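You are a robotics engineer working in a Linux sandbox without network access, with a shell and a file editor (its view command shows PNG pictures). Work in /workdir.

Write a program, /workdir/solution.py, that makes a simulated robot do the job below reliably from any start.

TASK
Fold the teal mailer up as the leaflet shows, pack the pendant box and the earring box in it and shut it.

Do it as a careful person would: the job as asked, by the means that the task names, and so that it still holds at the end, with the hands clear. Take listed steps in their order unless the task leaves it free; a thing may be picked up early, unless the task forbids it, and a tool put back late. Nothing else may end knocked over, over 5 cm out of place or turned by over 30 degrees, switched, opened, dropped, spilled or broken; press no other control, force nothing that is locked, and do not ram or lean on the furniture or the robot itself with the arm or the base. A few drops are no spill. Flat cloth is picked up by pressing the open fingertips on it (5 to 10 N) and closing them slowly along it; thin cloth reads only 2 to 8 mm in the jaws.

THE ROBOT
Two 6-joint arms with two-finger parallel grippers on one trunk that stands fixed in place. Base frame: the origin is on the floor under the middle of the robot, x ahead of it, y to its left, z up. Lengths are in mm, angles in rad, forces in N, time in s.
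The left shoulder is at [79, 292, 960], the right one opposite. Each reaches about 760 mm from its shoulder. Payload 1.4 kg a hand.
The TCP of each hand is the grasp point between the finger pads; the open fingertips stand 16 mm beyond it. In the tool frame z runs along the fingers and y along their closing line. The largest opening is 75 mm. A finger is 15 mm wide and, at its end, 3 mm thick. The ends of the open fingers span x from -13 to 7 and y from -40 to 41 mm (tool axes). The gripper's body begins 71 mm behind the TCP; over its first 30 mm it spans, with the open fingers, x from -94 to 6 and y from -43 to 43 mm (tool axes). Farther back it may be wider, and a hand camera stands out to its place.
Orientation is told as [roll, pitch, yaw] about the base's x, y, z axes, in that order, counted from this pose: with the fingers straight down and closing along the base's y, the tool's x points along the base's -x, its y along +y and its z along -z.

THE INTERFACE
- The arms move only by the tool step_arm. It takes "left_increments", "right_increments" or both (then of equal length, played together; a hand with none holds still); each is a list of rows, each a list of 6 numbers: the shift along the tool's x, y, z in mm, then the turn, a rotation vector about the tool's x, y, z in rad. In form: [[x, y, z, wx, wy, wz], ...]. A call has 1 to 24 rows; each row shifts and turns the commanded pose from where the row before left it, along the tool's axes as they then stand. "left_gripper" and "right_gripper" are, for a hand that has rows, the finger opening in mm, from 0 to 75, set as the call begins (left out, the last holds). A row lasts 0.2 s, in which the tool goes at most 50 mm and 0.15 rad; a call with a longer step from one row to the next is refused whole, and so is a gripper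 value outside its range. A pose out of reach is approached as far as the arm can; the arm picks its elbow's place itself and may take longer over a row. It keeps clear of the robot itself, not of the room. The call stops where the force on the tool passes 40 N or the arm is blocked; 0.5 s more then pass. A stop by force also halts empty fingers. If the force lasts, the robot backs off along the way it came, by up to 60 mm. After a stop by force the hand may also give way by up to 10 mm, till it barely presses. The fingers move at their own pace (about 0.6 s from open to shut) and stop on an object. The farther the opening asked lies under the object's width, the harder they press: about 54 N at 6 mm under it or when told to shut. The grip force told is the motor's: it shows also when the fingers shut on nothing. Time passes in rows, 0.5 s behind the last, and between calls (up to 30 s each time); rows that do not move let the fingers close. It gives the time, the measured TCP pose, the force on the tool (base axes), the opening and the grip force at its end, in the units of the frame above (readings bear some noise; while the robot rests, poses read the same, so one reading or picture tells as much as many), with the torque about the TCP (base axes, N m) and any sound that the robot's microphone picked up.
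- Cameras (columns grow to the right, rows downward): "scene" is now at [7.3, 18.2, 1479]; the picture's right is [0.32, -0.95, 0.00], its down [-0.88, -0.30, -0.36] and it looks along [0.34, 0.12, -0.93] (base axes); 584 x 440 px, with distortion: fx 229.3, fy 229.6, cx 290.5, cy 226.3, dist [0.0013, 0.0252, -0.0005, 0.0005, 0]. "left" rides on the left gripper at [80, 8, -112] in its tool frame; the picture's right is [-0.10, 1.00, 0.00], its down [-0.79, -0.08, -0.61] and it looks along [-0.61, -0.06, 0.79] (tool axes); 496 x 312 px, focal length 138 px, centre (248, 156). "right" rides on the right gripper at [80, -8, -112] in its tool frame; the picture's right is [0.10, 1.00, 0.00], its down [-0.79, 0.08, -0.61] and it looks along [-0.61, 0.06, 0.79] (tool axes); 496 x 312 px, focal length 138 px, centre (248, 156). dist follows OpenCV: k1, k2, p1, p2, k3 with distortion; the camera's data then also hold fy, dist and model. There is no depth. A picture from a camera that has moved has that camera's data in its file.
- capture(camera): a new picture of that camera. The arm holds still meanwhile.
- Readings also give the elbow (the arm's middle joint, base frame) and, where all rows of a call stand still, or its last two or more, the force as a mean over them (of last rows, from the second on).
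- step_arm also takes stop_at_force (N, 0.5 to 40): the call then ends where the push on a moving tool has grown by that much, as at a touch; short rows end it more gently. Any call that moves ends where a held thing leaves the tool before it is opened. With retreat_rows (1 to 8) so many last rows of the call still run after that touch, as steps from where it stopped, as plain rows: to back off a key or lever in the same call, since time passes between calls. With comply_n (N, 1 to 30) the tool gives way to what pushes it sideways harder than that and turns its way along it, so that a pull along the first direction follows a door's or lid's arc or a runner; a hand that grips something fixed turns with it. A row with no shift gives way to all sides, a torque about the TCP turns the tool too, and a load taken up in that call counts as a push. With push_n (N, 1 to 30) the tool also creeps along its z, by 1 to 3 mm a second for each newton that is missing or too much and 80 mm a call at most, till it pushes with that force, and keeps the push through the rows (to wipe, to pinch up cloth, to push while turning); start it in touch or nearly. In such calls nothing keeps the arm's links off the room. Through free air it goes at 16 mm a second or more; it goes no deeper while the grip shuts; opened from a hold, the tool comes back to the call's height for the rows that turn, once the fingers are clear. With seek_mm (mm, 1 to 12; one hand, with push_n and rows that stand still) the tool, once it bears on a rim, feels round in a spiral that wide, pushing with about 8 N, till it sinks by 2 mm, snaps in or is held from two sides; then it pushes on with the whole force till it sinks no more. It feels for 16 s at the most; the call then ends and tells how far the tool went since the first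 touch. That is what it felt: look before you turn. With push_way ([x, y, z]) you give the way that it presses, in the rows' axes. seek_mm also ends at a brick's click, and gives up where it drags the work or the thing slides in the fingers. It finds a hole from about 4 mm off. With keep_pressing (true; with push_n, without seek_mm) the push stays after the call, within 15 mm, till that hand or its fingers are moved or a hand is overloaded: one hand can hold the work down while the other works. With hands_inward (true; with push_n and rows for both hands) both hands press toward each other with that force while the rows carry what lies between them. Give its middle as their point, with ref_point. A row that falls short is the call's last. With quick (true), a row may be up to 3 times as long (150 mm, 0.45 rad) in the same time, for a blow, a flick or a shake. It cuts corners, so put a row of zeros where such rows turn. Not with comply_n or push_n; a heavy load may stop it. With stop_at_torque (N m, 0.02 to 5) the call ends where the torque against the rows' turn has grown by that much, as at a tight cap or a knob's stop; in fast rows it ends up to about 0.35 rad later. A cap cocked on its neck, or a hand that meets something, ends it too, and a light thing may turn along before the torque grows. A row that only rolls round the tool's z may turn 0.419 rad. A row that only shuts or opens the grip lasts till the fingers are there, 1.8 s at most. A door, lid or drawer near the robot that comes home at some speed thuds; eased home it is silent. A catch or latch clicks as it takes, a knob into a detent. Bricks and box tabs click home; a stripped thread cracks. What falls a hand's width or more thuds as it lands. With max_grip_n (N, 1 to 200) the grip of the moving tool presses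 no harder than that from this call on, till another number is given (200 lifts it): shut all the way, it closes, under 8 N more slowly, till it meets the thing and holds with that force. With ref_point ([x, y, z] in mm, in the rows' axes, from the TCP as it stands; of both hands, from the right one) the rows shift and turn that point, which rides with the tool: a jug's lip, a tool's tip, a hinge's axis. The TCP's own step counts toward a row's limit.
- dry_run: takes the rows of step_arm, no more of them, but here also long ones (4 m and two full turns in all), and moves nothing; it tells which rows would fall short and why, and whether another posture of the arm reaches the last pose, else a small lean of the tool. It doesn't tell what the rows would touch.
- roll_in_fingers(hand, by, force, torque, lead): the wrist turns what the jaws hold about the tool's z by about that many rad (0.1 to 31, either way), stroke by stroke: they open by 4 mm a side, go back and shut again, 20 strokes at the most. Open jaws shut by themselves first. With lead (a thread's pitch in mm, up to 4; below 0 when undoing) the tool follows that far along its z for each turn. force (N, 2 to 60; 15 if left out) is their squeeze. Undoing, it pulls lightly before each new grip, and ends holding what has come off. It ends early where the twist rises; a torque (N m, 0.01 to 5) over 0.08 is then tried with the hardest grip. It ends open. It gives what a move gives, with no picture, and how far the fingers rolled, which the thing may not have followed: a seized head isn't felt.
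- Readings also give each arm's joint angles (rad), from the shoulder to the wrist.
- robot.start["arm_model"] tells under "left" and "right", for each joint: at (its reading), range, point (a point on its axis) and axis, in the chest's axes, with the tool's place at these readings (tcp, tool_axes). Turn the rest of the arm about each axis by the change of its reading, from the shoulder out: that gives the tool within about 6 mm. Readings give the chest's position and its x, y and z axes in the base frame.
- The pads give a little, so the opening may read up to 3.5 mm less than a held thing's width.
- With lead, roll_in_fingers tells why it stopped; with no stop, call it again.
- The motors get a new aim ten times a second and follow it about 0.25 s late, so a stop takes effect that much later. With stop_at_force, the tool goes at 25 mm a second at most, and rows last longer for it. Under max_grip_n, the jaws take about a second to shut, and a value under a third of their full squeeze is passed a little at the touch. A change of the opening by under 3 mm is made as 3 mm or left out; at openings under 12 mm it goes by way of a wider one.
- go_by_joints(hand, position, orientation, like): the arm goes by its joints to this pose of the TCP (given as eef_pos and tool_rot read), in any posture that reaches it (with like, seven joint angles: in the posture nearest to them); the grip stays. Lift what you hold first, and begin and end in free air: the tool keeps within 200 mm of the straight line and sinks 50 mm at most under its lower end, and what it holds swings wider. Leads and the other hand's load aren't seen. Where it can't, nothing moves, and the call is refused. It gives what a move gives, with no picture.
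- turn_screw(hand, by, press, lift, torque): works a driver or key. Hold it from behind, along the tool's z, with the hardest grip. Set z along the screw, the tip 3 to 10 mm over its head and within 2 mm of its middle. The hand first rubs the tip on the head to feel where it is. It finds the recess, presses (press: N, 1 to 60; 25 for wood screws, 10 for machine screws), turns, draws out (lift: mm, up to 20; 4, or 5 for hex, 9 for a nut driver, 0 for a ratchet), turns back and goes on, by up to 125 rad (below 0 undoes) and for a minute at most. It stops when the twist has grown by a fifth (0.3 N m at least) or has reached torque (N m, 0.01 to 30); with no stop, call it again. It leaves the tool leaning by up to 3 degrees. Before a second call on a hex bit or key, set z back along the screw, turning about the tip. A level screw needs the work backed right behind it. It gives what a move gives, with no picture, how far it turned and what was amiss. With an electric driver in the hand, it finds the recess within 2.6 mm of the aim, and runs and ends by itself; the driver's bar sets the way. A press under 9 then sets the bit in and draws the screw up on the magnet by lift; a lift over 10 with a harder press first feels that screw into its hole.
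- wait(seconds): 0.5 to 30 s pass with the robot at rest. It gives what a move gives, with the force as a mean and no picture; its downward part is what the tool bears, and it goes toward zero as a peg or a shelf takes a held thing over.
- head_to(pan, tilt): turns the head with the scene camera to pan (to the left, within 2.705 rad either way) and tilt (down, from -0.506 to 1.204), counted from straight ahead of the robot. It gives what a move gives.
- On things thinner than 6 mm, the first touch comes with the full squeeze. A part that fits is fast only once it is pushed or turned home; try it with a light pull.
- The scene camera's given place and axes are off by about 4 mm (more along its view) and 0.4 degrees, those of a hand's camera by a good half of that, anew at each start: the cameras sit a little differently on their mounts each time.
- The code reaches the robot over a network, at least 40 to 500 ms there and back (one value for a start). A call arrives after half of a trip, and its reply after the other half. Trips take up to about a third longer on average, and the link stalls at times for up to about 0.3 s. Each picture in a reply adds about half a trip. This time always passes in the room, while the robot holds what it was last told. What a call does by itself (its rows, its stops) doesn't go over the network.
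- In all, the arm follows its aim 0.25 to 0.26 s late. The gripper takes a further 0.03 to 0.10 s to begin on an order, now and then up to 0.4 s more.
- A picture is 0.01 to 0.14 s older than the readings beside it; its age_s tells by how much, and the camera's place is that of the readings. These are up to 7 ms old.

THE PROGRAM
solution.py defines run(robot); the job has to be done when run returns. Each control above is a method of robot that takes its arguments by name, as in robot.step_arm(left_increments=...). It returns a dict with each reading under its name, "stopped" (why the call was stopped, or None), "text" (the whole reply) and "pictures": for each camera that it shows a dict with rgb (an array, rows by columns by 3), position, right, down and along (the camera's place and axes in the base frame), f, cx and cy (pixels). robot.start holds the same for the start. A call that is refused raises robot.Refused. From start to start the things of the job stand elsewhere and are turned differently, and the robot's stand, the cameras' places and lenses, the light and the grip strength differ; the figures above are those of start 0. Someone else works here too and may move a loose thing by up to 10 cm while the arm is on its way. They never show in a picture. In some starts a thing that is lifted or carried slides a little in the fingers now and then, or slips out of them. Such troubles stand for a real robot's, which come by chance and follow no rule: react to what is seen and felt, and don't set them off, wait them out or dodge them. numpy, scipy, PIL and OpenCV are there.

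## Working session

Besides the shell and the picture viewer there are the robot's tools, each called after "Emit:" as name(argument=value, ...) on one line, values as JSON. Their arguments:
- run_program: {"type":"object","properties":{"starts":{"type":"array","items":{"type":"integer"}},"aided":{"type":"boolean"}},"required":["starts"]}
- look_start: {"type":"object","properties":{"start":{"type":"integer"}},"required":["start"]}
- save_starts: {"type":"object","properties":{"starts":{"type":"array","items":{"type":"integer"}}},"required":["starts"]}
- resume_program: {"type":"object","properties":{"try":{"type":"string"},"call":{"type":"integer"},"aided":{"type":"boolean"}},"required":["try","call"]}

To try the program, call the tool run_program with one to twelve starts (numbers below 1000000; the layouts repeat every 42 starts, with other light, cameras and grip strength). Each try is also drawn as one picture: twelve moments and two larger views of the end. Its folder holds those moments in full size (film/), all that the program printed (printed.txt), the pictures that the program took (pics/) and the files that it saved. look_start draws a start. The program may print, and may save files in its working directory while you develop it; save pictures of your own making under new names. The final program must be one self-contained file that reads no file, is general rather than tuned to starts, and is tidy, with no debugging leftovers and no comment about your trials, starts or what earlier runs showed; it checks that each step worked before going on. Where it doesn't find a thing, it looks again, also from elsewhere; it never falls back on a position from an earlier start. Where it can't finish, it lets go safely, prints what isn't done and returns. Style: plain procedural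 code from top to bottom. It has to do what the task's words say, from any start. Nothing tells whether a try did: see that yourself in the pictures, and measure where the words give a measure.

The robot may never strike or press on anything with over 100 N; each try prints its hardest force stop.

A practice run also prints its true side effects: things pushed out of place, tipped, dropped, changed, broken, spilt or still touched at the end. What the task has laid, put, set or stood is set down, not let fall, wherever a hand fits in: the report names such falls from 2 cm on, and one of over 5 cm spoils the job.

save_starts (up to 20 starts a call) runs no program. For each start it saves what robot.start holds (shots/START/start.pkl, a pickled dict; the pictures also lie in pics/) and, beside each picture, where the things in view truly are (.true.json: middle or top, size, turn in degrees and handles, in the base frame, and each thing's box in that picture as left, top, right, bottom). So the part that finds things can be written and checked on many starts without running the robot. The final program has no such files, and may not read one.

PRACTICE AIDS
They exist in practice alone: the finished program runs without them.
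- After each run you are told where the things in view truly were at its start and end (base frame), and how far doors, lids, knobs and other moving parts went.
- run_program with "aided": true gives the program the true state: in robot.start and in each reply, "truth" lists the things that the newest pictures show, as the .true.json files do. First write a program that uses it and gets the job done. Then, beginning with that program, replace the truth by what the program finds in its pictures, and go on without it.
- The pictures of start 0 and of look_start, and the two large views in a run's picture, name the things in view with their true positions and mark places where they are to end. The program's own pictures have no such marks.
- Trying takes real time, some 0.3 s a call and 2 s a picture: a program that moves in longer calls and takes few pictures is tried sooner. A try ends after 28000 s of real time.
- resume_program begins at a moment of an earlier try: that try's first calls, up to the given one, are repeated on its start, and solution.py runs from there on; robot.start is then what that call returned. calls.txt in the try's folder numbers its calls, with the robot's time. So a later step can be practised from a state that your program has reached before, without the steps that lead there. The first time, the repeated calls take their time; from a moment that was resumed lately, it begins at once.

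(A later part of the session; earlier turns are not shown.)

```bash
cd /workdir; sed -n 1,370p ops.py
```

```text
from things import *


# ---------------------------------------------------------------- holding and sliding the card

FINGERTIP = np.array([(x, y, 0) for x in (-6, 6) for y in (-2.6, 2.6)])
ELASTIC = 14.5  # degrees that a crease bends before it takes a set
SIDE_WALLS = family('left outer wall') + family('right outer wall') + [name for name in NAMES if 'ear' in name]
STRIP = {'left': ((-150, -30), (-106, 30)), 'right': ((106, -30), (150, 30))}
CLAMP, PROP = ((-90, -55), (90, -48)), ((-90, 52), (90, 70))
PIN = 44  # the opening of fingers that pin the card
SET = 0.625  # the share of a further bend that stays


def short(n): return ''.join(w[0] for w in n.split())


def look(*loose, by=HANDS, otherwise=None):
    estimate(pictures((*by, 'scene')), loose, otherwise)
    report(loose)


def look_again(hand):
    """With a hand about to touch the card: correct the estimate, and make sure that the card is still where it was."""
    before = S['x'][:3].copy()
    look(by=[hand])
    if np.linalg.norm((S['x'][:3] - before) * [1, 1, 2]) > 25:
        raise Trouble('the mailer has been moved')


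def lead(R, direction):
    """How far the fingertips stand out from their middle in this direction."""
    return (FINGERTIP @ np.swapaxes(R[..., :3, :3], -1, -2) * np.asarray(direction)[..., None, :]).sum(-1).max(-1)


def set_after(bent):
    """Where a crease comes to rest after it was bent so far."""
    return SET * (bent - ELASTIC)


def pause(seconds):
    drive({hand: S['aim'][hand] for hand in HANDS}, rest=int(5 * seconds))


def home(hand):
    return pose(stance(-35 * SIDE[hand]), [300, 320 * SIDE[hand], 970])


def let_go(hand):
    """Take a holding hand off the card."""
    if S['hold'].pop(hand, None) is not None:
        clamped = S['opening'][hand] == 0
        move(hand, S['goal'][hand][0], speed=20, grip=24 if clamped else None, max_grip_n=200)
        move(hand, shift(0, 0, 14) @ S['goal'][hand][0] @ shift(0, 0, -35 if clamped else -20), speed=25)


def park(hand):
    let_go(hand)
    if np.linalg.norm((S['goal'][hand][0] - home(hand))[:3, 3]) > 5:
        travel(hand, home(hand))


def approach(hand, path, opening):
    """Bring a hand to the start of a path; the other goes home if it is idle and stands in the way."""
    let_go(hand)
    if other(hand) not in S['hold'] and arm_gap(hand, joints_for(hand, path), S['q'][other(hand)]).min() < 30:
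        park(other(hand))
    travel(hand, path[0], opening)


def overlook(hand, point, away=130, unlike=()):
    """Point the open hand at a place, in a stance unlike those given."""
    R = stances(2500, 50)
    paths = pose(R, point - away * R[:, :3, 2])[:, None]
    cost = sum((3 * np.exp(np.trace(T[:3, :3].T @ R[:, :3, :3], axis1=1, axis2=2) - 2) for T in unlike), 2 * R[:, 2, 2])
    approach(hand, paths[rate(hand, paths, 75, None, cost, S['q'][other(hand)], ()).argmax()], 75)
    return where(hand)


def lying():
    """The panels that lie flat on the table."""
    return [name for name, frame in zip(NAMES, panels(shape({'tilt': 0}))) if frame[2, 2] > 0.996 and frame[2, 3] < TABLE + 8]


def rolled(side):
    return angle(side + ' outer wall') > 78 and raised(side + ' inner wall') > 160


def perch(side):
    """The stretch of a rolled wall's top on which the mailer can be pinned."""
    return (-91 * SIDE[side], -22), (-91 * SIDE[side], 22)


def pin_paths(contacts, shapes):
    """The half open fingers come down to these poses in the mailer's frame and stay there through these shapes."""
    contact = mailer(shapes) @ contacts[:, None]
    return np.concatenate([shift(0, 0, 14) @ contact[:, :1] @ shift(0, 0, -15), contact], 1)


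def plan_pin(hand, spots, shapes, beside=None, apart=None, loads=None):
    """The best way to pin the card within spots (low, high), clear of these shapes and of the other arm's joints meanwhile.
    loads are places and forces in the mailer's frame that are not to turn it."""
    shapes, flat, high = np.vstack([shape(), shapes]), lying(), spots in map(perch, HANDS)
    beside = None if beside is None else np.vstack([beside[:1], beside[:1], beside])

    def contacts(figures):
        yaw = 180 * np.round(figures[:, 0] / 180) if high else figures[:, 0]
        R = stance(yaw, yaw, figures[:, 1])
        return pose(R, np.c_[figures[:, 2:], 2 * CARD + (63 + 0 * yaw if high else lead(R, [0, 0, -1]))])

    def judge(figures):
        paths, spot = pin_paths(contacts(figures), shapes), np.c_[figures[:, 2:], 0 * figures[:, 0]]
        tips = apply(contacts(figures), [[0, -PIN / 2, 0], [0, PIN / 2, 0]])
        inside = np.max([depth_in(name, apply(inv(FLAT[INDEX[name]]), tips)) for name in flat], 0).min(1)
        cost = 0.05 * np.abs(figures[:, 1]) + (0.5 * np.maximum(np.abs(figures[:, 1]) - 22, 0) if high else np.maximum(11 - inside, 0))
        cost += np.maximum(20 + PIN / 2 - inland(paths[..., :3, 3]).min(1), 0)
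        if apart is None:
            cost += 0.03 * np.abs(figures[:, 2:] - np.mean(spots, 0)).sum(1)
        else:
            cost += 0.15 * np.maximum(200 - np.linalg.norm(figures[:, 2:] - apart, axis=1), 0)
        if loads is not None:
            cost += 0.03 * np.maximum(np.abs(np.cross(loads[0] - spot[:, None], loads[1])[..., 2]).max(1) - 240, 0)
        return rate(hand, paths, PIN, np.vstack([shape(), shapes]), cost, beside, SIDE_WALLS if high else flat)

    figures, mark = search([-220, -50, *spots[0]], [220, 50, *spots[1]], judge, 200 if high else 800, 3 if high else 6)
    return mark, contacts(figures[None])[0]


def pin(hand, place, force):
    """Pin the card with two fingertips at this pose in its frame."""
    approach(hand, pin_paths(place[None], shape()[None])[0], PIN)
    look_again(hand)
    contact = mailer() @ place
    settle(hand, shift(0, 0, 6) @ contact, tries=1)
    asked = min(force, 10)
    move(hand, [contact] * 3, [[0, 0, 0], [0, 0, -3], [0, 0, -asked]], speed=8)
    for _ in range(3):
        felt = S['reply'][hand + '_force']
        if felt[2] > force - 3 or np.linalg.norm(felt) > force + 3:
            break
        asked = min(asked + 0.85 * (force - felt[2]), 1.3 * force)
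        move(hand, contact, [0, 0, -asked], speed=8)
    S['hold'][hand] = place
    S['x'][19:22] = 0
    debug('pin', hand, described(where(hand)), S['reply'][hand + '_force'])


def plan_clamp(hand, shapes, beside=None):
    """The best way to take the front wall between the fingers, clear of these shapes and of the other arm's joints meanwhile."""
    shapes = np.vstack([shape(), shape(), shapes])
    beside = None if beside is None else np.vstack([beside[:1], beside[:1], beside])

    def contacts(figures):
        way, slant, along = figures.T
        local = shift(63, along) @ turn(2, slant) @ shift(-30) @ turn(1, -90) @ turn(2, 90 * np.sign(way))
        return inv(mailer()) @ panel('front wall') @ local

    def judge(figures):
        paths = mailer(shapes) @ contacts(figures)[:, None]
        paths[:, 0] = paths[:, 0] @ shift(0, 0, -48)
        cost = 0.03 * np.abs(figures[:, 1]) + 0.3 * np.maximum(26 - np.abs(figures[:, 2]), 0)
        return rate(hand, paths, 24, shapes, cost, beside, ['front wall'])

    figures, mark = search([-1, -45, -65], [1, 45, 65], judge, 200, 4)
    return mark, contacts(figures[None])[0]


def clamp(hand, place):
    """Hold the finished tray by its front wall."""
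    approach(hand, np.array([mailer() @ place @ shift(0, 0, -48), mailer() @ place]), 24)
    look_again(hand)
    contact = mailer() @ place
    settle(hand, contact @ shift(0, 0, -40))
    move(hand, contact, speed=10)
    move(hand, contact, grip=0, max_grip_n=40, rest=5)
    S['hold'][hand] = place
    debug('clamp', hand, described(where(hand)), S['reply'][hand + '_force'], S['reply'][hand + '_width'], S['reply'][hand + '_grasp_force'])
    if not 0.8 < S['reply'][hand + '_width'] < 6:
        raise Trouble('the %s hand missed the front wall' % hand)


def plan_prop(hand, shapes, beside=None):
    """The best way to set the shut fingers behind the back wall, clear of these shapes and of the other arm's joints meanwhile."""
    job = dict(panel='back wall', bends={'tilt': np.zeros(2)})
    shapes = np.vstack([shape(), shapes])
    beside = None if beside is None else np.vstack([beside[:1], beside])

    def contacts(figures):
        return push_paths(job, np.c_[figures[:, :3], np.zeros((len(figures), 7)), figures[:, 3:]])

    def judge(figures):
        paths, flank = contacts(figures)
        cost = 0.6 * np.maximum(flank.max(1) - 2, 0) + 0.1 * np.abs(figures[:, 3])
        return rate(hand, paths[:, np.minimum(np.arange(len(shapes)), 1)], 0, shapes, cost, beside, ['back wall'])

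    figures, mark = search([-180, -180, 0, -55, 75], [180, 180, 80, 55, 98], judge, 1500, 8)
    return mark, inv(mailer()) @ contacts(figures[None])[0][0, 1]


def prop(hand, place):
    """Keep the tray from sliding backward."""
    approach(hand, np.array([mailer() @ shift(0, 14) @ place, mailer() @ place]), 0)
    look_again(hand)
    settle(hand, mailer() @ shift(0, 8) @ place)
    move(hand, mailer() @ shift(0, -2) @ place, speed=5)
    S['hold'][hand] = place
    debug('prop', hand, described(where(hand)))


def still_holds(hand, places, shapes):
    """Whether this hand already holds the mailer in one of these places, clear of these shapes."""
    if hand not in S['hold']:
        return False
    spot, q = S['hold'][hand][:2, 3], joints_for(hand, mailer(shapes) @ S['hold'][hand])
    there = any((np.abs(np.clip(spot, *spots) - spot) < 8).all() for spots in places)
    return there and room(hand, q, S['opening'][hand], shapes, NAMES) > 2


def toward(target, count=5, start=None):
    x = np.linspace(S['x'][:3] if start is None else start, target, count, axis=-2)
    return shape({'x': x[..., 0], 'y': x[..., 1], 'yaw': x[..., 2]})


def way_to(target, count=150):
    """A place to pass on the way to target (x, y, yaw), such that the card keeps off other things, and the room that leaves."""
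    start = S['x'][:3]
    vias = start + RANDOM.uniform(0, 1, (count, 1)) * (target - start) + RANDOM.normal(0, [35, 35, 10], (count, 3))
    vias[0] = (start + target) / 2
    runs = np.concatenate([toward(vias), toward(target, start=vias)], 1)
    gone = np.cumsum(np.linalg.norm(np.diff(runs[..., :3], axis=1) * [1, 1, 3], axis=2), 1)
    free = (card_room(runs[:, 1:]) - np.minimum(card_room(shape()) + 0.2 * gone, 25)).min(1)
    best = np.argmax(np.minimum(free, 0) - 0.05 * gone[:, -1])
    return vias[best], free[best]


def slide(target, weight=9):
    """Slide the card to another place (x, y, yaw) under both hands."""
    target = np.array(target, float)
    via, free = way_to(target)
    run = np.vstack([toward(via, 3), toward(target, 3, via)[1:]])
    spots = {hand: perch(hand) if rolled(hand) else ((-150, -105), (150, 205)) for hand in HANDS}
    first, right = plan_pin('right', spots['right'], run, apart=(-70, 40))
    second, left = plan_pin('left', spots['left'], run, joints_for('right', pin_paths(right[None], run)[0, 1:]), right[:2, 3])
    debug('slide', target, via, free, first, second)
    let_go('left')
    pin('right', right, weight)
    pin('left', left, weight)
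    for place in (via, target, target, target):
        paths = {}
        for hand in HANDS:
            track = apply(mailer(toward(place)) @ inv(mailer()), where(hand)[:3, 3])
            track[:, 2] = S['goal'][hand][0][2, 3]
            pull = 0.4 * weight * unit(np.gradient(track, axis=0)) - [0, 0, weight]
            paths[hand] = aim_along(hand, pose(S['goal'][hand][0], track), pull)
        drive(paths, speed=14)
        S['x'][:3] = place
        look('x', 'y', 'yaw')
        if np.linalg.norm((S['x'][:3] - target) * [1, 1, 3]) < 15:
            break
    for hand in HANDS:
        S['goal'][hand] = pose(S['goal'][hand][0], [*where(hand)[:2, 3], S['goal'][hand][0][2, 3]]), S['goal'][hand][1]
        let_go(hand)


# ---------------------------------------------------------------- lifting a flat flap

# For each flap that is lifted by a lever: how far out its edge lies, and the stretches of that edge where it may be gripped.
EDGES = {'front wall': (62.5, [(-74, -26), (26, 74)]), 'left lid wing': (54, [(-11, -4)]),
         'left inner wall': (67.7, [(-36, -27), (27, 36)]), 'right inner wall': (67.7, [(-36, -27), (27, 36)])}


def raised(name):
    """The angle of a flap; a wall top and its inner wall count as one."""
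    return angle(name) + (angle(name.replace('inner wall', 'wall top')) if 'inner' in name else 0)


def lever_paths(name, figures):
    """The open hand comes down astride a flap and rolls over its inner fingertip. Gives the paths and the flap's angles."""
    length, stretches = EDGES[name]
    hinged = name.replace('inner wall', 'wall top')
    F, first, span = panel(hinged, shape({hinged: 0, 'tilt': 0})), max(raised(name), 0), min(length + 13, 74)
    along, way, pitch, late, to = figures.T
    along, way = np.interp(along, np.sort(np.r_[0:len(stretches), 1:len(stretches) + 1]), np.ravel(stretches)), np.sign(way)
    bent = np.radians(np.linspace(first, to, 7, axis=1))
    x, z = length * np.cos(bent) + CARD * np.sin(bent) + span - length, length * np.sin(bent) - CARD * np.cos(bent) - CARD
    roll = np.degrees(np.arctan2(z, x) - np.clip(z[:, :1] - 4, 0, 9) / span)
    pitch = pitch[:, None] + (late - pitch)[:, None] * np.linspace(0, 1, 7) ** 2
    inner = F @ shift(length - span, along[:, None], CARD + 6 * np.abs(np.sin(np.radians(pitch))))
    arc = inner @ turn(1, -roll) @ shift(np.hypot(x, z) / 2) @ turn(0, pitch) @ stance(90 * way)[:, None]
    outer = shift(0, -way * span / 2, 0)
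    touch = arc[:, 0] @ outer @ turn(0, -4 * way) @ inv(outer)
    landing = shift(*(7 * F[:3, 0])) @ touch
    return np.concatenate([np.stack([shift(0, 0, 25) @ landing, landing, touch], 1), arc], 1), outer[:, :3, 3], np.degrees(bent)


def plan_lever(hand, name):
    first = max(raised(name), 0)
    most = 50 if first < 6 else 60

    def judge(figures):
        paths, outer, bent = lever_paths(name, figures)
        along, way, pitch, late, to = figures.T
        cost = 0.3 * np.abs(pitch) + 0.1 * np.abs(late) + 0.3 * (most - to) + np.abs(along % 1 - 0.5)
        cost += np.maximum(14 - inland((paths[:, 1] @ shift(*outer.T))[:, :3, 3]), 0)
        shapes = shape({name: bent[np.argmax(to), [0, 0, 0, *range(7)]] - first + angle(name), 'tilt': 0})
        return rate(hand, paths, 2 * abs(outer[0, 1]) + 1, shapes, cost)

    figures, mark = search((0, -1, -6, -30, min(first + 30, 50)), (len(EDGES[name][1]), 1, 6, 30, most), judge, 300, 5)
    return mark, hand, figures


def lever(name, hand, figures, weight=22):
    """Lift a flat flap with one hand: one fingertip pins the card down inside the crease,
    the other grips the flap's edge, and the hand rolls over the first."""
    path, outer, bent = (part[0] for part in lever_paths(name, figures[None]))
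    span, down = 2 * abs(outer[1]), np.array([0, 0, -weight])
    approach(hand, path, span + 1)
    look_again(hand)
    path, outer, bent = (part[0] for part in lever_paths(name, figures[None]))
    above, landing, touch, arc = *path[:3], path[3:]
    inward, flat = unit((touch - landing)[:3, 3]), bent[0] < 6
    settle(hand, shift(0, 0, 7) @ landing)
    sunk = shift(0, 0, -1.5 * flat)
    move(hand, [sunk @ landing, shift(*(3 * inward)) @ sunk @ touch], speed=4)
    off = (where(hand) - touch)[:3, 3]
    arc = shift(*(off * [1, 1, 0])) @ arc
    move(hand, arc[0], bearing(arc[0], -outer * (0.3 if flat else 1), down), speed=6)
    for grip in EDGES[name][0] - 7 * ('inner' in name) + np.array([3.5, 0.4, -2.7]):
        move(hand, arc[0], bearing(arc[0], -outer * (0.7 if flat else 1), down), grip=grip, max_grip_n=20, speed=3)
        if S['reply'][hand + '_grasp_force'] > 7:
            break
    widths = [S['reply'][hand + '_width'], S['reply'][hand + '_grasp_force']]
    loads = np.array([bearing(T, -outer, share * down + inward) for T, share in zip(arc, (1, 1, 1, 1, 0.9, 0.75, 0.6))])
    for part in (slice(1, 4), slice(4, 7)):
        move(hand, arc[part], loads[part], speed=6)
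        widths += [S['reply'][hand + '_width'], S['reply'][hand + '_grasp_force']]
    debug('lever', hand, short(name), int(bent[-1]), off @ mailer()[:3, :3], np.array(widths), (where(hand) - arc[-1])[:3, 3] @ mailer()[:3, :3])
    move(hand, shift(0, 0, 5) @ arc[-1], grip=span + 1, max_grip_n=200, speed=12)
    move(hand, shift(0, 0, 20) @ arc[-1] @ shift(0, 0, -25), speed=20)
    rest = max(set_after(bent[-1] - 4), bent[0])
    S['x'][SLOT[name]] += rest - bent[0]
    look(name, by=[hand])


# ---------------------------------------------------------------- bending creases by pushing
# A job tells the panel to push, the spots on the flat blank where to push it and where to pin the mailer meanwhile,
# the run of the creases' angles (the first is the one to be set) and the force that they take.

def spun(R, vectors):
    """Stances turned about the room's axes by rotation vectors in degrees."""
    turns = Rotation.from_rotvec(np.radians(vectors).reshape(-1, 3)).as_matrix().reshape(vectors.shape[:-1] + (3, 3))
    return pose(turns @ R[..., :3, :3], np.zeros(3))


def push_paths(job, figures):
    """Paths that lead the shut fingers against a panel's outer face through the job's shapes, from a place clear of it.
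    Also gives how much nearer than their tips the fingers come to the panel farther back."""
    name, f = job['panel'], figures[:, None]
    frames = panel(name, shape(job['bends']))
    t = np.linspace(0, 1, len(frames))[:, None]
    spin = np.degrees(Rotation.from_matrix(frames[1:, :3, :3] @ np.swapaxes(frames[:-1, :3, :3], 1, 2)).as_rotvec())
    spin = np.cumsum(np.vstack([np.zeros(3), spin]), 0)
    R = spun(stance(f[..., 0], f[..., 1], f[..., 2]), f[..., 3:4] * spin + f[..., 4:7] * t + f[..., 7:10] * 4 * t * (1 - t))
    spots = f[..., 10:12] + np.minimum(job.get('soon', 1) * t, 1) * job.get('inward', (0, 0))
    spots = apply(inv(FLAT[INDEX[name]]), np.concatenate([spots, 0 * spots[..., :1]], -1))
    local = inv(frames) @ pose(R, (frames @ shift(spots[..., 0], spots[..., 1]))[..., :3, 3])
    balls = hand_balls(0)[:42]
    centres = apply(local, balls[:, :3])
    outside = np.maximum(-depth_in(name, centres), 0) * (np.arange(len(balls)) >= 6)
    depth = np.where(outside < balls[:, 3], centres[..., 2] + CARD + np.sqrt(np.maximum(balls[:, 3] ** 2 - outside ** 2, 0)), 0)
```

```bash
cd /workdir; sed -n 371,722p ops.py
```

```text
    paths = frames @ shift(0, 0, -depth.max(-1)) @ local
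    entry = mailer()[:3, :3] @ job['entry'] if 'entry' in job else -12 * frames[0, :3, 2]
    paths = np.concatenate([shift(*entry) @ paths[:, :1], paths], 1)
    sunk = np.maximum(TABLE + 1 - 3 * paths[..., 2, 2] + lead(paths, [0, 0, -1]) - paths[..., 2, 3], 0)
    paths[..., 2, 3] += sunk
    return paths, np.maximum((depth - 0.1 * balls[:, 2]).max(-1) - depth[..., :6].max(-1), sunk[:, 1:])


def push_forces(job):
    """The forces along a push; a flap that is met at its edge is also pressed toward its crease at first."""
    frames = panel(job['panel'], shape(job['bends']))
    step = np.arange(len(frames))[:, None]
    return job['force'] * frames[:, :3, 2] * (step > 0) - job.get('snug', 0) * frames[:, :3, 0] * (step < 3)


def plan_push(hand, job, beside=None, seed=None):
    """The best way for the shut fingers to do a job: its mark, its figures and its path through the job's shapes."""
    shapes = np.vstack([shape({'tilt': 0}), shape(job['bends'])])
    low, high = np.sort(job['spots'], 0)

    def judge(figures):
        paths, flank = push_paths(job, figures)
        cost = 0.6 * np.maximum(flank.max(1) - job.get('flank', 6), 0) + 0.01 * np.abs(figures[:, 4:10]).sum(1)
        cost += 0.03 * np.abs(figures[:, 10:] - (low + high) / 2).sum(1)
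        if 'under' in job:
            back = -paths[:, 1, :3, 2] @ mailer()[:3, :3]
            cost += 0.6 * np.maximum(np.degrees(np.arctan2(back[:, 2], back[:, :2] @ unit(job['entry'][:2]))) - job['under'], 0)
            cost += 2 * np.maximum(lead(paths[:, 1], [0, 0, 1]) - 3.2, 0)
        return rate(hand, paths, 0, shapes, cost, beside, family(job['panel']))

    figures, mark = search([-270, -270, 0, 0, *[-40] * 3, *[-20] * 3, *low], [180, 180, 88, 1, *[40] * 3, *[20] * 3, *high], judge, 2500, 12, seed)
    return mark, figures, push_paths(job, figures[None])[0][0, 1:]


def push(hand, make_job, figures):
    """Bend creases with the shut fingers on a panel, and let them come back to rest."""
    path = push_paths(make_job(), figures[None])[0][0]
    approach(hand, np.vstack([shift(0, 0, max(TABLE + 15 - path[0, 2, 3], 0)) @ path[:1], path]), 0)
    look_again(hand)
    job = make_job()
    entry, *path = push_paths(job, figures[None])[0][0]
    path, normals, forces = np.array(path), panel(job['panel'], shape(job['bends']))[:, :3, 2], push_forces(job)
    crease, bent = next(iter(job['bends'].items()))
    rest = max(set_after(min(bent[-1], 156)), angle(crease))
    debug('push', hand, described(path[0]), described(path[(len(path) - 1) // 2]), described(path[-1]))
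    settle(hand, shift(0, 0, 3) @ entry)
    move(hand, [entry, path[0]], speed=7)
    entered = described(where(hand))
    held, weight = S['goal'][other(hand)]
    for steps in np.array_split(np.arange(len(bent)), 2):
        braced = weight[:3] - forces[steps] * [0.8, 0.8, 0]
        drive({hand: aim_along(hand, path[steps], forces[steps]), other(hand): aim_along(other(hand), [held] * len(steps), braced)}, speed=10)
        entered += described(where(hand))
    for force in job.get('stamp', ()):
        move(hand, path[-1], force * normals[-1], speed=6, rest=3)
    debug('   got', entered, S['reply'][hand + '_force'])
    peek(hand, crease)
    pause(1)
    steps = np.arange(len(bent) - 2, max(np.searchsorted(bent, rest - 4) - 2, -1), -1)
    easing = job['force'] * normals[steps] * np.maximum(bent[steps, None] - rest, 0) / (bent[-1] - rest)
    drive({hand: aim_along(hand, path[steps], easing), other(hand): aim_along(other(hand), held, weight)}, speed=10)
    move(hand, shift(*(-6 * normals[steps[-1]])) @ path[steps[-1]] @ shift(0, 0, -15), speed=20)
    S['x'][SLOT[crease]] = rest
    look(crease)


def fork_paths(job, figures):
    """Paths on which the nearly shut fingers slip over a panel's edge, turn with it and come off again.
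    Also gives how deep the panel sits between them."""
    frames = panel(job['panel'], shape(job['bends']))
    way, first, last, out, along = figures.T[:, :, None]
    slant = first + (last - first) * np.linspace(0, 1, len(frames))
    local = shift(out, along) @ turn(2, slant) @ turn(1, -90) @ turn(2, 90 * np.sign(way))
    lines = BORDER[INDEX[job['panel']]]
    depth = (-(local[..., :2, 3] @ lines[:, :2].T + lines[:, 2]) / np.maximum(-local[..., :2, 2] @ lines[:, :2].T, 0.01)).min(-1)
    paths = frames @ local
    clear = paths @ shift(0, 0, -depth - 16)
    return np.concatenate([clear[:, :1], paths, clear[:, -1:]], 1), depth


def plan_fork(hand, job, beside=None, seed=None):
    shapes = shape(job['bends'])[[0, *range(len(job['bends'][job['panel']])), -1]]

    def judge(figures):
        paths, depth = fork_paths(job, figures)
        cost = 0.6 * np.maximum(np.abs(depth - 30).max(1) - 3, 0) + 0.03 * np.abs(figures[:, 1] - figures[:, 2]) + 0.02 * np.abs(figures[:, 1])
        return rate(hand, paths, 20, shapes, cost, beside, [job['panel']])

    figures, mark = search([-1, -100, -100, 20, -job['width']], [1, 100, 100, 32, job['width']], judge, 2500, 9, seed)
    return mark, figures, fork_paths(job, figures[None])[0][0, 1:-1]


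def fork(hand, make_job, figures):
    """Bend a crease with its panel held loosely between the fingers."""
    approach(hand, fork_paths(make_job(), figures[None])[0][0], 22)
    look_again(hand)
    job = make_job()
    entry, *path, out = fork_paths(job, figures[None])[0][0]
    debug('fork', hand, figures, described(path[0]), described(path[-1]))
    settle(hand, entry)
    move(hand, path[0], speed=10)
    move(hand, path[0], grip=5)
    move(hand, path[1:-2], speed=10, rest=5)
    debug('   got', described(where(hand)), described(path[-3]), S['reply'][hand + '_force'], S['reply'][hand + '_width'], S['reply'][hand + '_grasp_force'])
    peek(hand, job['panel'])
    move(hand, path[-2:], speed=10)
    move(hand, path[-1], grip=22)
    move(hand, out, speed=12)
    S['x'][SLOT[job['panel']]] = job['bends'][job['panel']][-1]
    look(job['panel'])


def plan_fold(hand, job):
    """Work for this hand and a pin by the other that keep clear of each other."""
    def pinning(path):
        if job['pins'][0] in HOLDS:
            return HOLDS[job['pins'][0]][0](other(hand), shape(job['bends']), joints_for(hand, path))
        loads = ((inv(mailer()) @ path)[:, :3, 3], push_forces(job) @ mailer()[:3, :3]) if 'force' in job else None
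        return max((plan_pin(other(hand), spots, shape(job['bends']), joints_for(hand, path), loads=loads) for spots in job['pins']), key=lambda plan: plan[0])

    plan = job.get('how', PUSH)[0]
    mark, figures, path = plan(hand, job)
    held, place = pinning(path)
    if held < min(mark, 5):
        mark, figures, path = plan(hand, job, joints_for(other(hand), mailer() @ place), figures)
        held, place = pinning(path)
    debug('plan', hand, job['panel'], 'work %.0f pin %.0f' % (mark, held))
    return min(mark, held), place, figures


def fold(hand, make_job, leeway):
    """One hand pins the mailer, the other does the job. Tells whether they could, with so much less than a fair mark."""
    helper, job, mark = other(hand), make_job(), -99
    plan, act = job.get('how', PUSH)
    fair = job.get('fair', 2)
    if card_room(shape(job['bends'])).min() < -leeway:
        return False
    if still_holds(helper, job['pins'], shape(job['bends'])):
        mark, figures, _ = plan(hand, job, S['q'][helper])
        debug('plan', hand, job['panel'], 'work %.0f, same pin' % mark)
    if mark < fair + 2:
        mark, place, figures = plan_fold(hand, job)
        if mark < fair - leeway:
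            return False
        let_go(hand)
        if job['pins'][0] in HOLDS:
            HOLDS[job['pins'][0]][1](helper, place)
        else:
            pin(helper, place, 14 if place[2, 3] > 30 else 20)
        figures = plan(hand, make_job(), S['q'][helper], figures)[1]
    act(hand, make_job, figures)
    return True


PUSH, FORK = (plan_push, push), (plan_fork, fork)
HOLDS = {CLAMP: (plan_clamp, clamp), PROP: (plan_prop, prop)}


def run_to(crease, most, least=-30, count=8):
    return {crease: np.linspace(max(angle(crease), least), most, count), 'tilt': np.zeros(count)}


def riding(name, count=8):
    """The angles of a flap that rides on the fingers while they scoop under it."""
    return {name: np.linspace(max(angle(name), 42), max(angle(name), 30), count)}


def scoop_job(most=96):
    return dict(panel='lid', bends=run_to('back wall', most, 4) | riding('left lid wing'), spots=[(-98, 162), (-92, 176)], force=1.3,
                inward=(20, 0), soon=3.5, entry=(-52, 0, 0), under=33, pins=[((-20, -30), (74, 30))])


def back_job(most=156):
    return dict(panel='lid', bends=run_to('back wall', most), spots=[(-66, 120), (30, 132)], force=1.6, stamp=(8, 18), pins=[STRIP['right']])


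def front_job(most=158):
    job = dict(panel='front wall', bends=run_to('front wall', most, count=10), force=2.2, stamp=(8, 18), pins=[((-60, 0), (60, 24))])
    if angle('front wall') > 45:
        return job | dict(spots=[(24, -99), (70, -95)], entry=(0, -12, -4))
    return job | dict(spots=[(24, -110), (60, -110)], inward=(0, 8), soon=2.5, flank=10, entry=(0, -17, 9), under=62, snug=1.3)


def upright_job(wall, side):
    y = 1 if 'back' in wall else -1
    return dict(panel=wall, bends=run_to(wall, 94, count=4), spots=[(-75, 90 * y), (75, 96 * y)], force=1.0, pins=[STRIP[other(side)]])


def across(side):
    """Where to pin the mailer for work on this side."""
    return [perch(other(side)) if rolled(other(side)) else ((35 * SIDE[side] - 35, -30), (35 * SIDE[side] + 35, 25))]


def wing_job(side, most=157):
    x, wing = -SIDE[side], side + ' lid wing'
    return dict(panel=wing, bends=run_to(wing, most) | {'lid': angle('lid') + np.array([0, 5, 6, 4, 1, -3, -6, -8])},
                spots=[(113 * x, 158), (118 * x, 174)], force=1.6, flank=2, pins=[CLAMP])


def there_and_back(crease, most, rest):
    return {crease: np.r_[np.linspace(angle(crease), most, 5), (most + rest) / 2, rest], 'tilt': np.zeros(7)}


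def flatten_job(most=-34):
    return dict(how=FORK, panel='left lid wing', bends=there_and_back('left lid wing', most, -6), width=25, pins=[STRIP['right']] + across('left'))


def tuck_job(most=80):
    return dict(how=FORK, panel='tuck flap', bends=there_and_back('tuck flap', most, set_after(most - 6)), width=55, fair=-3, pins=[CLAMP])


def ear_job(name, most=156):
    x, y = -SIDE[name.split()[0]], 1 if 'back' in name else -1
    return dict(panel=name, bends=run_to(name, most, count=9), spots=[(120 * x, 65 * y), (127 * x, 72 * y)], force=1.0, flank=1,
                pins=across(name.split()[0]))


def side_job(side):
    x, outer, most = -SIDE[side], side + ' outer wall', 91
    job = dict(panel=outer, force=2.0, pins=across(side))
    if angle(outer) > 30:
        return job | dict(bends=run_to(outer, most), spots=[(136 * x, -25), (144 * x, 25)])
    return job | dict(bends=run_to(outer, most, 5) | riding(side + ' inner wall'), spots=[(172 * x, -25), (177 * x, 25)], inward=(-32 * x, 0), entry=(62 * x, 0, 0), under=35)


# ---------------------------------------------------------------- rolling a side wall

# Step by step: the opening, the angles of outer wall, wall top and inner wall, and where the fingertip is on the inner wall.
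BITE = np.array([[60, 0, 0, 0, 40, 16], [60, 0, 0, 0, 40, 5], [60, 75, 6, 28, 40, 5], [60, 90, 17, 42, 40, 4], [56, 90, 45, 42, 42, 3],
                 [53, 90, 70, 42, 46, 3], [48, 90, 94, 42, 51, 2], [37, 90, 96, 54, 52, 2], [26, 90, 92, 72, 53, 2], [10.5, 90, 82, 98, 52, 2]])


def bite_paths(job, figures):
    """The open fingers lay the inner wall over with one tip and come down astride the outer wall."""
    x = -SIDE[job['panel'].split()[0]]
    way, ahead, y, swing, roll = figures.T[:, :, None]
    early = np.array([1, 1, 1, 1, 0.6, 0.3, 0, 0, 0, 0])
    R = mailer() @ turn(1, x * roll * early) @ turn(2, swing * early) @ turn(0, ahead) @ stance(90 * np.sign(way))
    tips = (panel(job['panel'], shape(job['bends'])) @ shift(BITE[:, 4], x * y, -BITE[:, 5]))[..., :3, 3]
    return pose(R, tips - R[..., :3, 1] * np.sign(way)[..., None] * x * BITE[:, :1] / 2)


def plan_bite(hand, job, beside=None, seed=None):
    shapes = shape(job['bends'])

    def judge(figures):
        paths = bite_paths(job, figures)
        cost = 0.1 * np.abs(figures[:, 1:] - [10, 0, 0, 38]).sum(1)
        return np.min([rate(hand, paths[:, part], BITE[part[1], 0], shapes[part], cost, beside, SIDE_WALLS) for part in ([0, 2, 3], [4, 5], [6, 7, 8])], 0)

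    figures, mark = search([-1, -30, -22, -20, 25], [1, 45, 22, 20, 50], judge, 300, 7, seed)
    return mark, figures, bite_paths(job, figures[None])[0]


def bite(hand, make_job, figures):
    """Roll a side wall over the ears, till its tab sits in the slot."""
    approach(hand, bite_paths(make_job(), figures[None])[0], BITE[0, 0])
    look_again(hand)
    job = make_job()
    path, names = bite_paths(job, figures[None])[0], list(job['bends'])
    debug('bite', hand, figures)
    settle(hand, path[0])
    move(hand, path[1:4], speed=8)
    peek(hand, names[2])
    for T, opening in zip(path[4:-1], BITE[4:-1, 0]):
        move(hand, T, speed=8, grip=opening, max_grip_n=15)
    peek(hand, names[2])
    S['clicked'] = False
    for force in (22, 45):
        move(hand, path[-1], grip=0, max_grip_n=force, speed=3, rest=8)
        debug('squeezed', S['reply'][hand + '_width'], S['reply'][hand + '_grasp_force'], described(where(hand)), S['reply'][hand + '_force'])
        peek(hand, names[2])
        if S['reply'][hand + '_width'] < 10.5:
            break
    held = pose(path[-1], where(hand)[:3, 3])
    for roll in (7, -3, 9, -4, 9):
        move(hand, pose(mailer() @ turn(1, roll * SIDE[hand]) @ inv(mailer()) @ held, held[:3, 3]), [0, 0, -17], grip=0, max_grip_n=15, speed=3, rest=3)
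        debug('seating', S['reply'][hand + '_width'], S['reply'][hand + '_grasp_force'], described(where(hand)), S['reply'][hand + '_force'])
        peek(hand, names[2])
        if S['clicked']:
            break
    move(hand, held, speed=6)
    move(hand, held, grip=34, max_grip_n=200)
    move(hand, held @ shift(0, 0, -75), speed=12)
    S['x'][:22] = shape(dict(zip(names + ['front wall', 'back wall'], (90, 81, 99, 89, 89))))
    look(otherwise=None if S['clicked'] else dict(zip(names, (51, 53, 55))))


def bite_job(side):
    bends = {name: np.maximum(BITE[:, 1 + k], min(angle(name), 90)) for k, name in enumerate(family(side + ' outer wall'))}
    return dict(how=(plan_bite, bite), panel=side + ' inner wall', bends=bends, fair=-10,
                pins=[perch(other(side)) if rolled(other(side)) else STRIP[other(side)]])


# ---------------------------------------------------------------- shutting the lid

# Step by step: the angles of lid and tuck flap, then how far along and how far off the flap and the lid the two fingertips are.
SHUT = np.array([[0, 0, 36, 14, 140, 42], [0, 0, 36, 2, 132, 34], [13, 63, 36, 0, 112, 28], [17, 85, 36, 0, 92, 21], [24, 101, 35, 0, 73, 1],
                 [36, 115, 35, 0, 72, 0], [50, 121, 34, 0, 72, 0], [65, 116, 33, 0, 72, 0], [74, 106, 20, 9, 70, 0], [82, 98, 9, 13, 68, 0],
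                 [91, 90, -4, 14, 66, 0]])


def shut_paths(job, figures):
    """The open fingers come down astride the crease of the tuck flap: one bends the flap in, the other presses the lid.
    Also gives the openings."""
    way, pitch, late, x, roll = figures.T[:, :, None]
    early = np.clip((7 - np.arange(len(SHUT))) / 3, 0, 1)
    front, rear = ((inv(mailer()) @ panel(name, shape(job['bends'])) @ shift(SHUT[:, k], 0, -CARD - SHUT[:, k + 1]))[:, :3, 3]
                   for k, name in ((2, 'tuck flap'), (4, 'lid')))
    opening = np.linalg.norm(rear - front, axis=1)
    roll = np.degrees(np.arcsin((rear - front)[:, 2] / opening)) + roll * (np.arange(len(SHUT)) < 4)
    R = turn(0, roll) @ turn(1, late + (pitch - late) * early) @ stance(90 + 90 * np.sign(way))
    middle = front + R[..., :3, 1] * -np.sign(way)[..., None] * opening[:, None] / 2 + x[..., None] * [1, 0, 0]
    middle[..., 2] += 6 * np.abs(R[..., 2, 0])
    return mailer() @ pose(R, middle), opening


def plan_shut(hand, job, beside=None, seed=None):
    shapes = shape(job['bends'])

    def judge(figures):
        (paths, opening), cost = shut_paths(job, figures), 0.05 * np.abs(figures[:, 1:] - [0, 0, 0, 4]).sum(1)
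        return np.min([rate(hand, paths[:, part], opening[part[0]], shapes[part], cost, beside, ['lid', 'tuck flap', 'front wall'])
                       for part in ([0, 1, 2, 3], [4, 5, 6, 7], [8, 9, 10])], 0)

    figures, mark = search([-1, -50, -50, -30, 0], [1, 50, 50, 30, 20], judge, 300, 6, seed)
    return mark, figures, shut_paths(job, figures[None])[0][0]


def shut(hand, make_job, figures):
    """Lead the tuck flap in behind the front wall and press the lid home."""
    approach(hand, shut_paths(make_job(), figures[None])[0][0], 62)
    look_again(hand)
    job = make_job()
    (path,), openings = shut_paths(job, figures[None])
    debug('shut', hand, figures)
    settle(hand, path[0])
    along = -panel('lid', shape(job['bends']))[:, :3, 0]
    for T, row, opening, way, bend, press in zip(path[1:], SHUT[1:], openings[1:], along[1:], [0, 1.5, 2.5, 2.7, 2.7, 2.7, 2.2, 0, 0, 0], [0, 0, 0, 0, 1, 1, 1, 4, 4.5, 7]):
        force = bend * way - [0, 0, press]
        drive({hand: aim_along(hand, T, force), other(hand): aim_along(other(hand), S['goal'][other(hand)][0], force * [-0.7, -0.7, 0])}, speed=6, **{hand + '_gripper': float(opening)})
        S['opening'][hand] = opening
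        debug('shutting', row[:2], S['reply'][hand + '_width'], described(where(hand)), described(T), S['reply'][hand + '_force'], described(where(other(hand))))
        peek(hand, 'tuck flap')
    move(hand, shift(0, 0, 30) @ path[-1], speed=8)
    S['x'][:22] = shape({'lid': 90, 'tuck flap': 90})
    look(otherwise={'lid': 50, 'tuck flap': 50})


def shut_job():
    bends = {name: np.r_[np.maximum(SHUT[:7, k], angle(name)), SHUT[7:, k]] for k, name in enumerate(('lid', 'tuck flap'))}
    return dict(how=(plan_shut, shut), panel='tuck flap', bends=bends, pins=[PROP])
```

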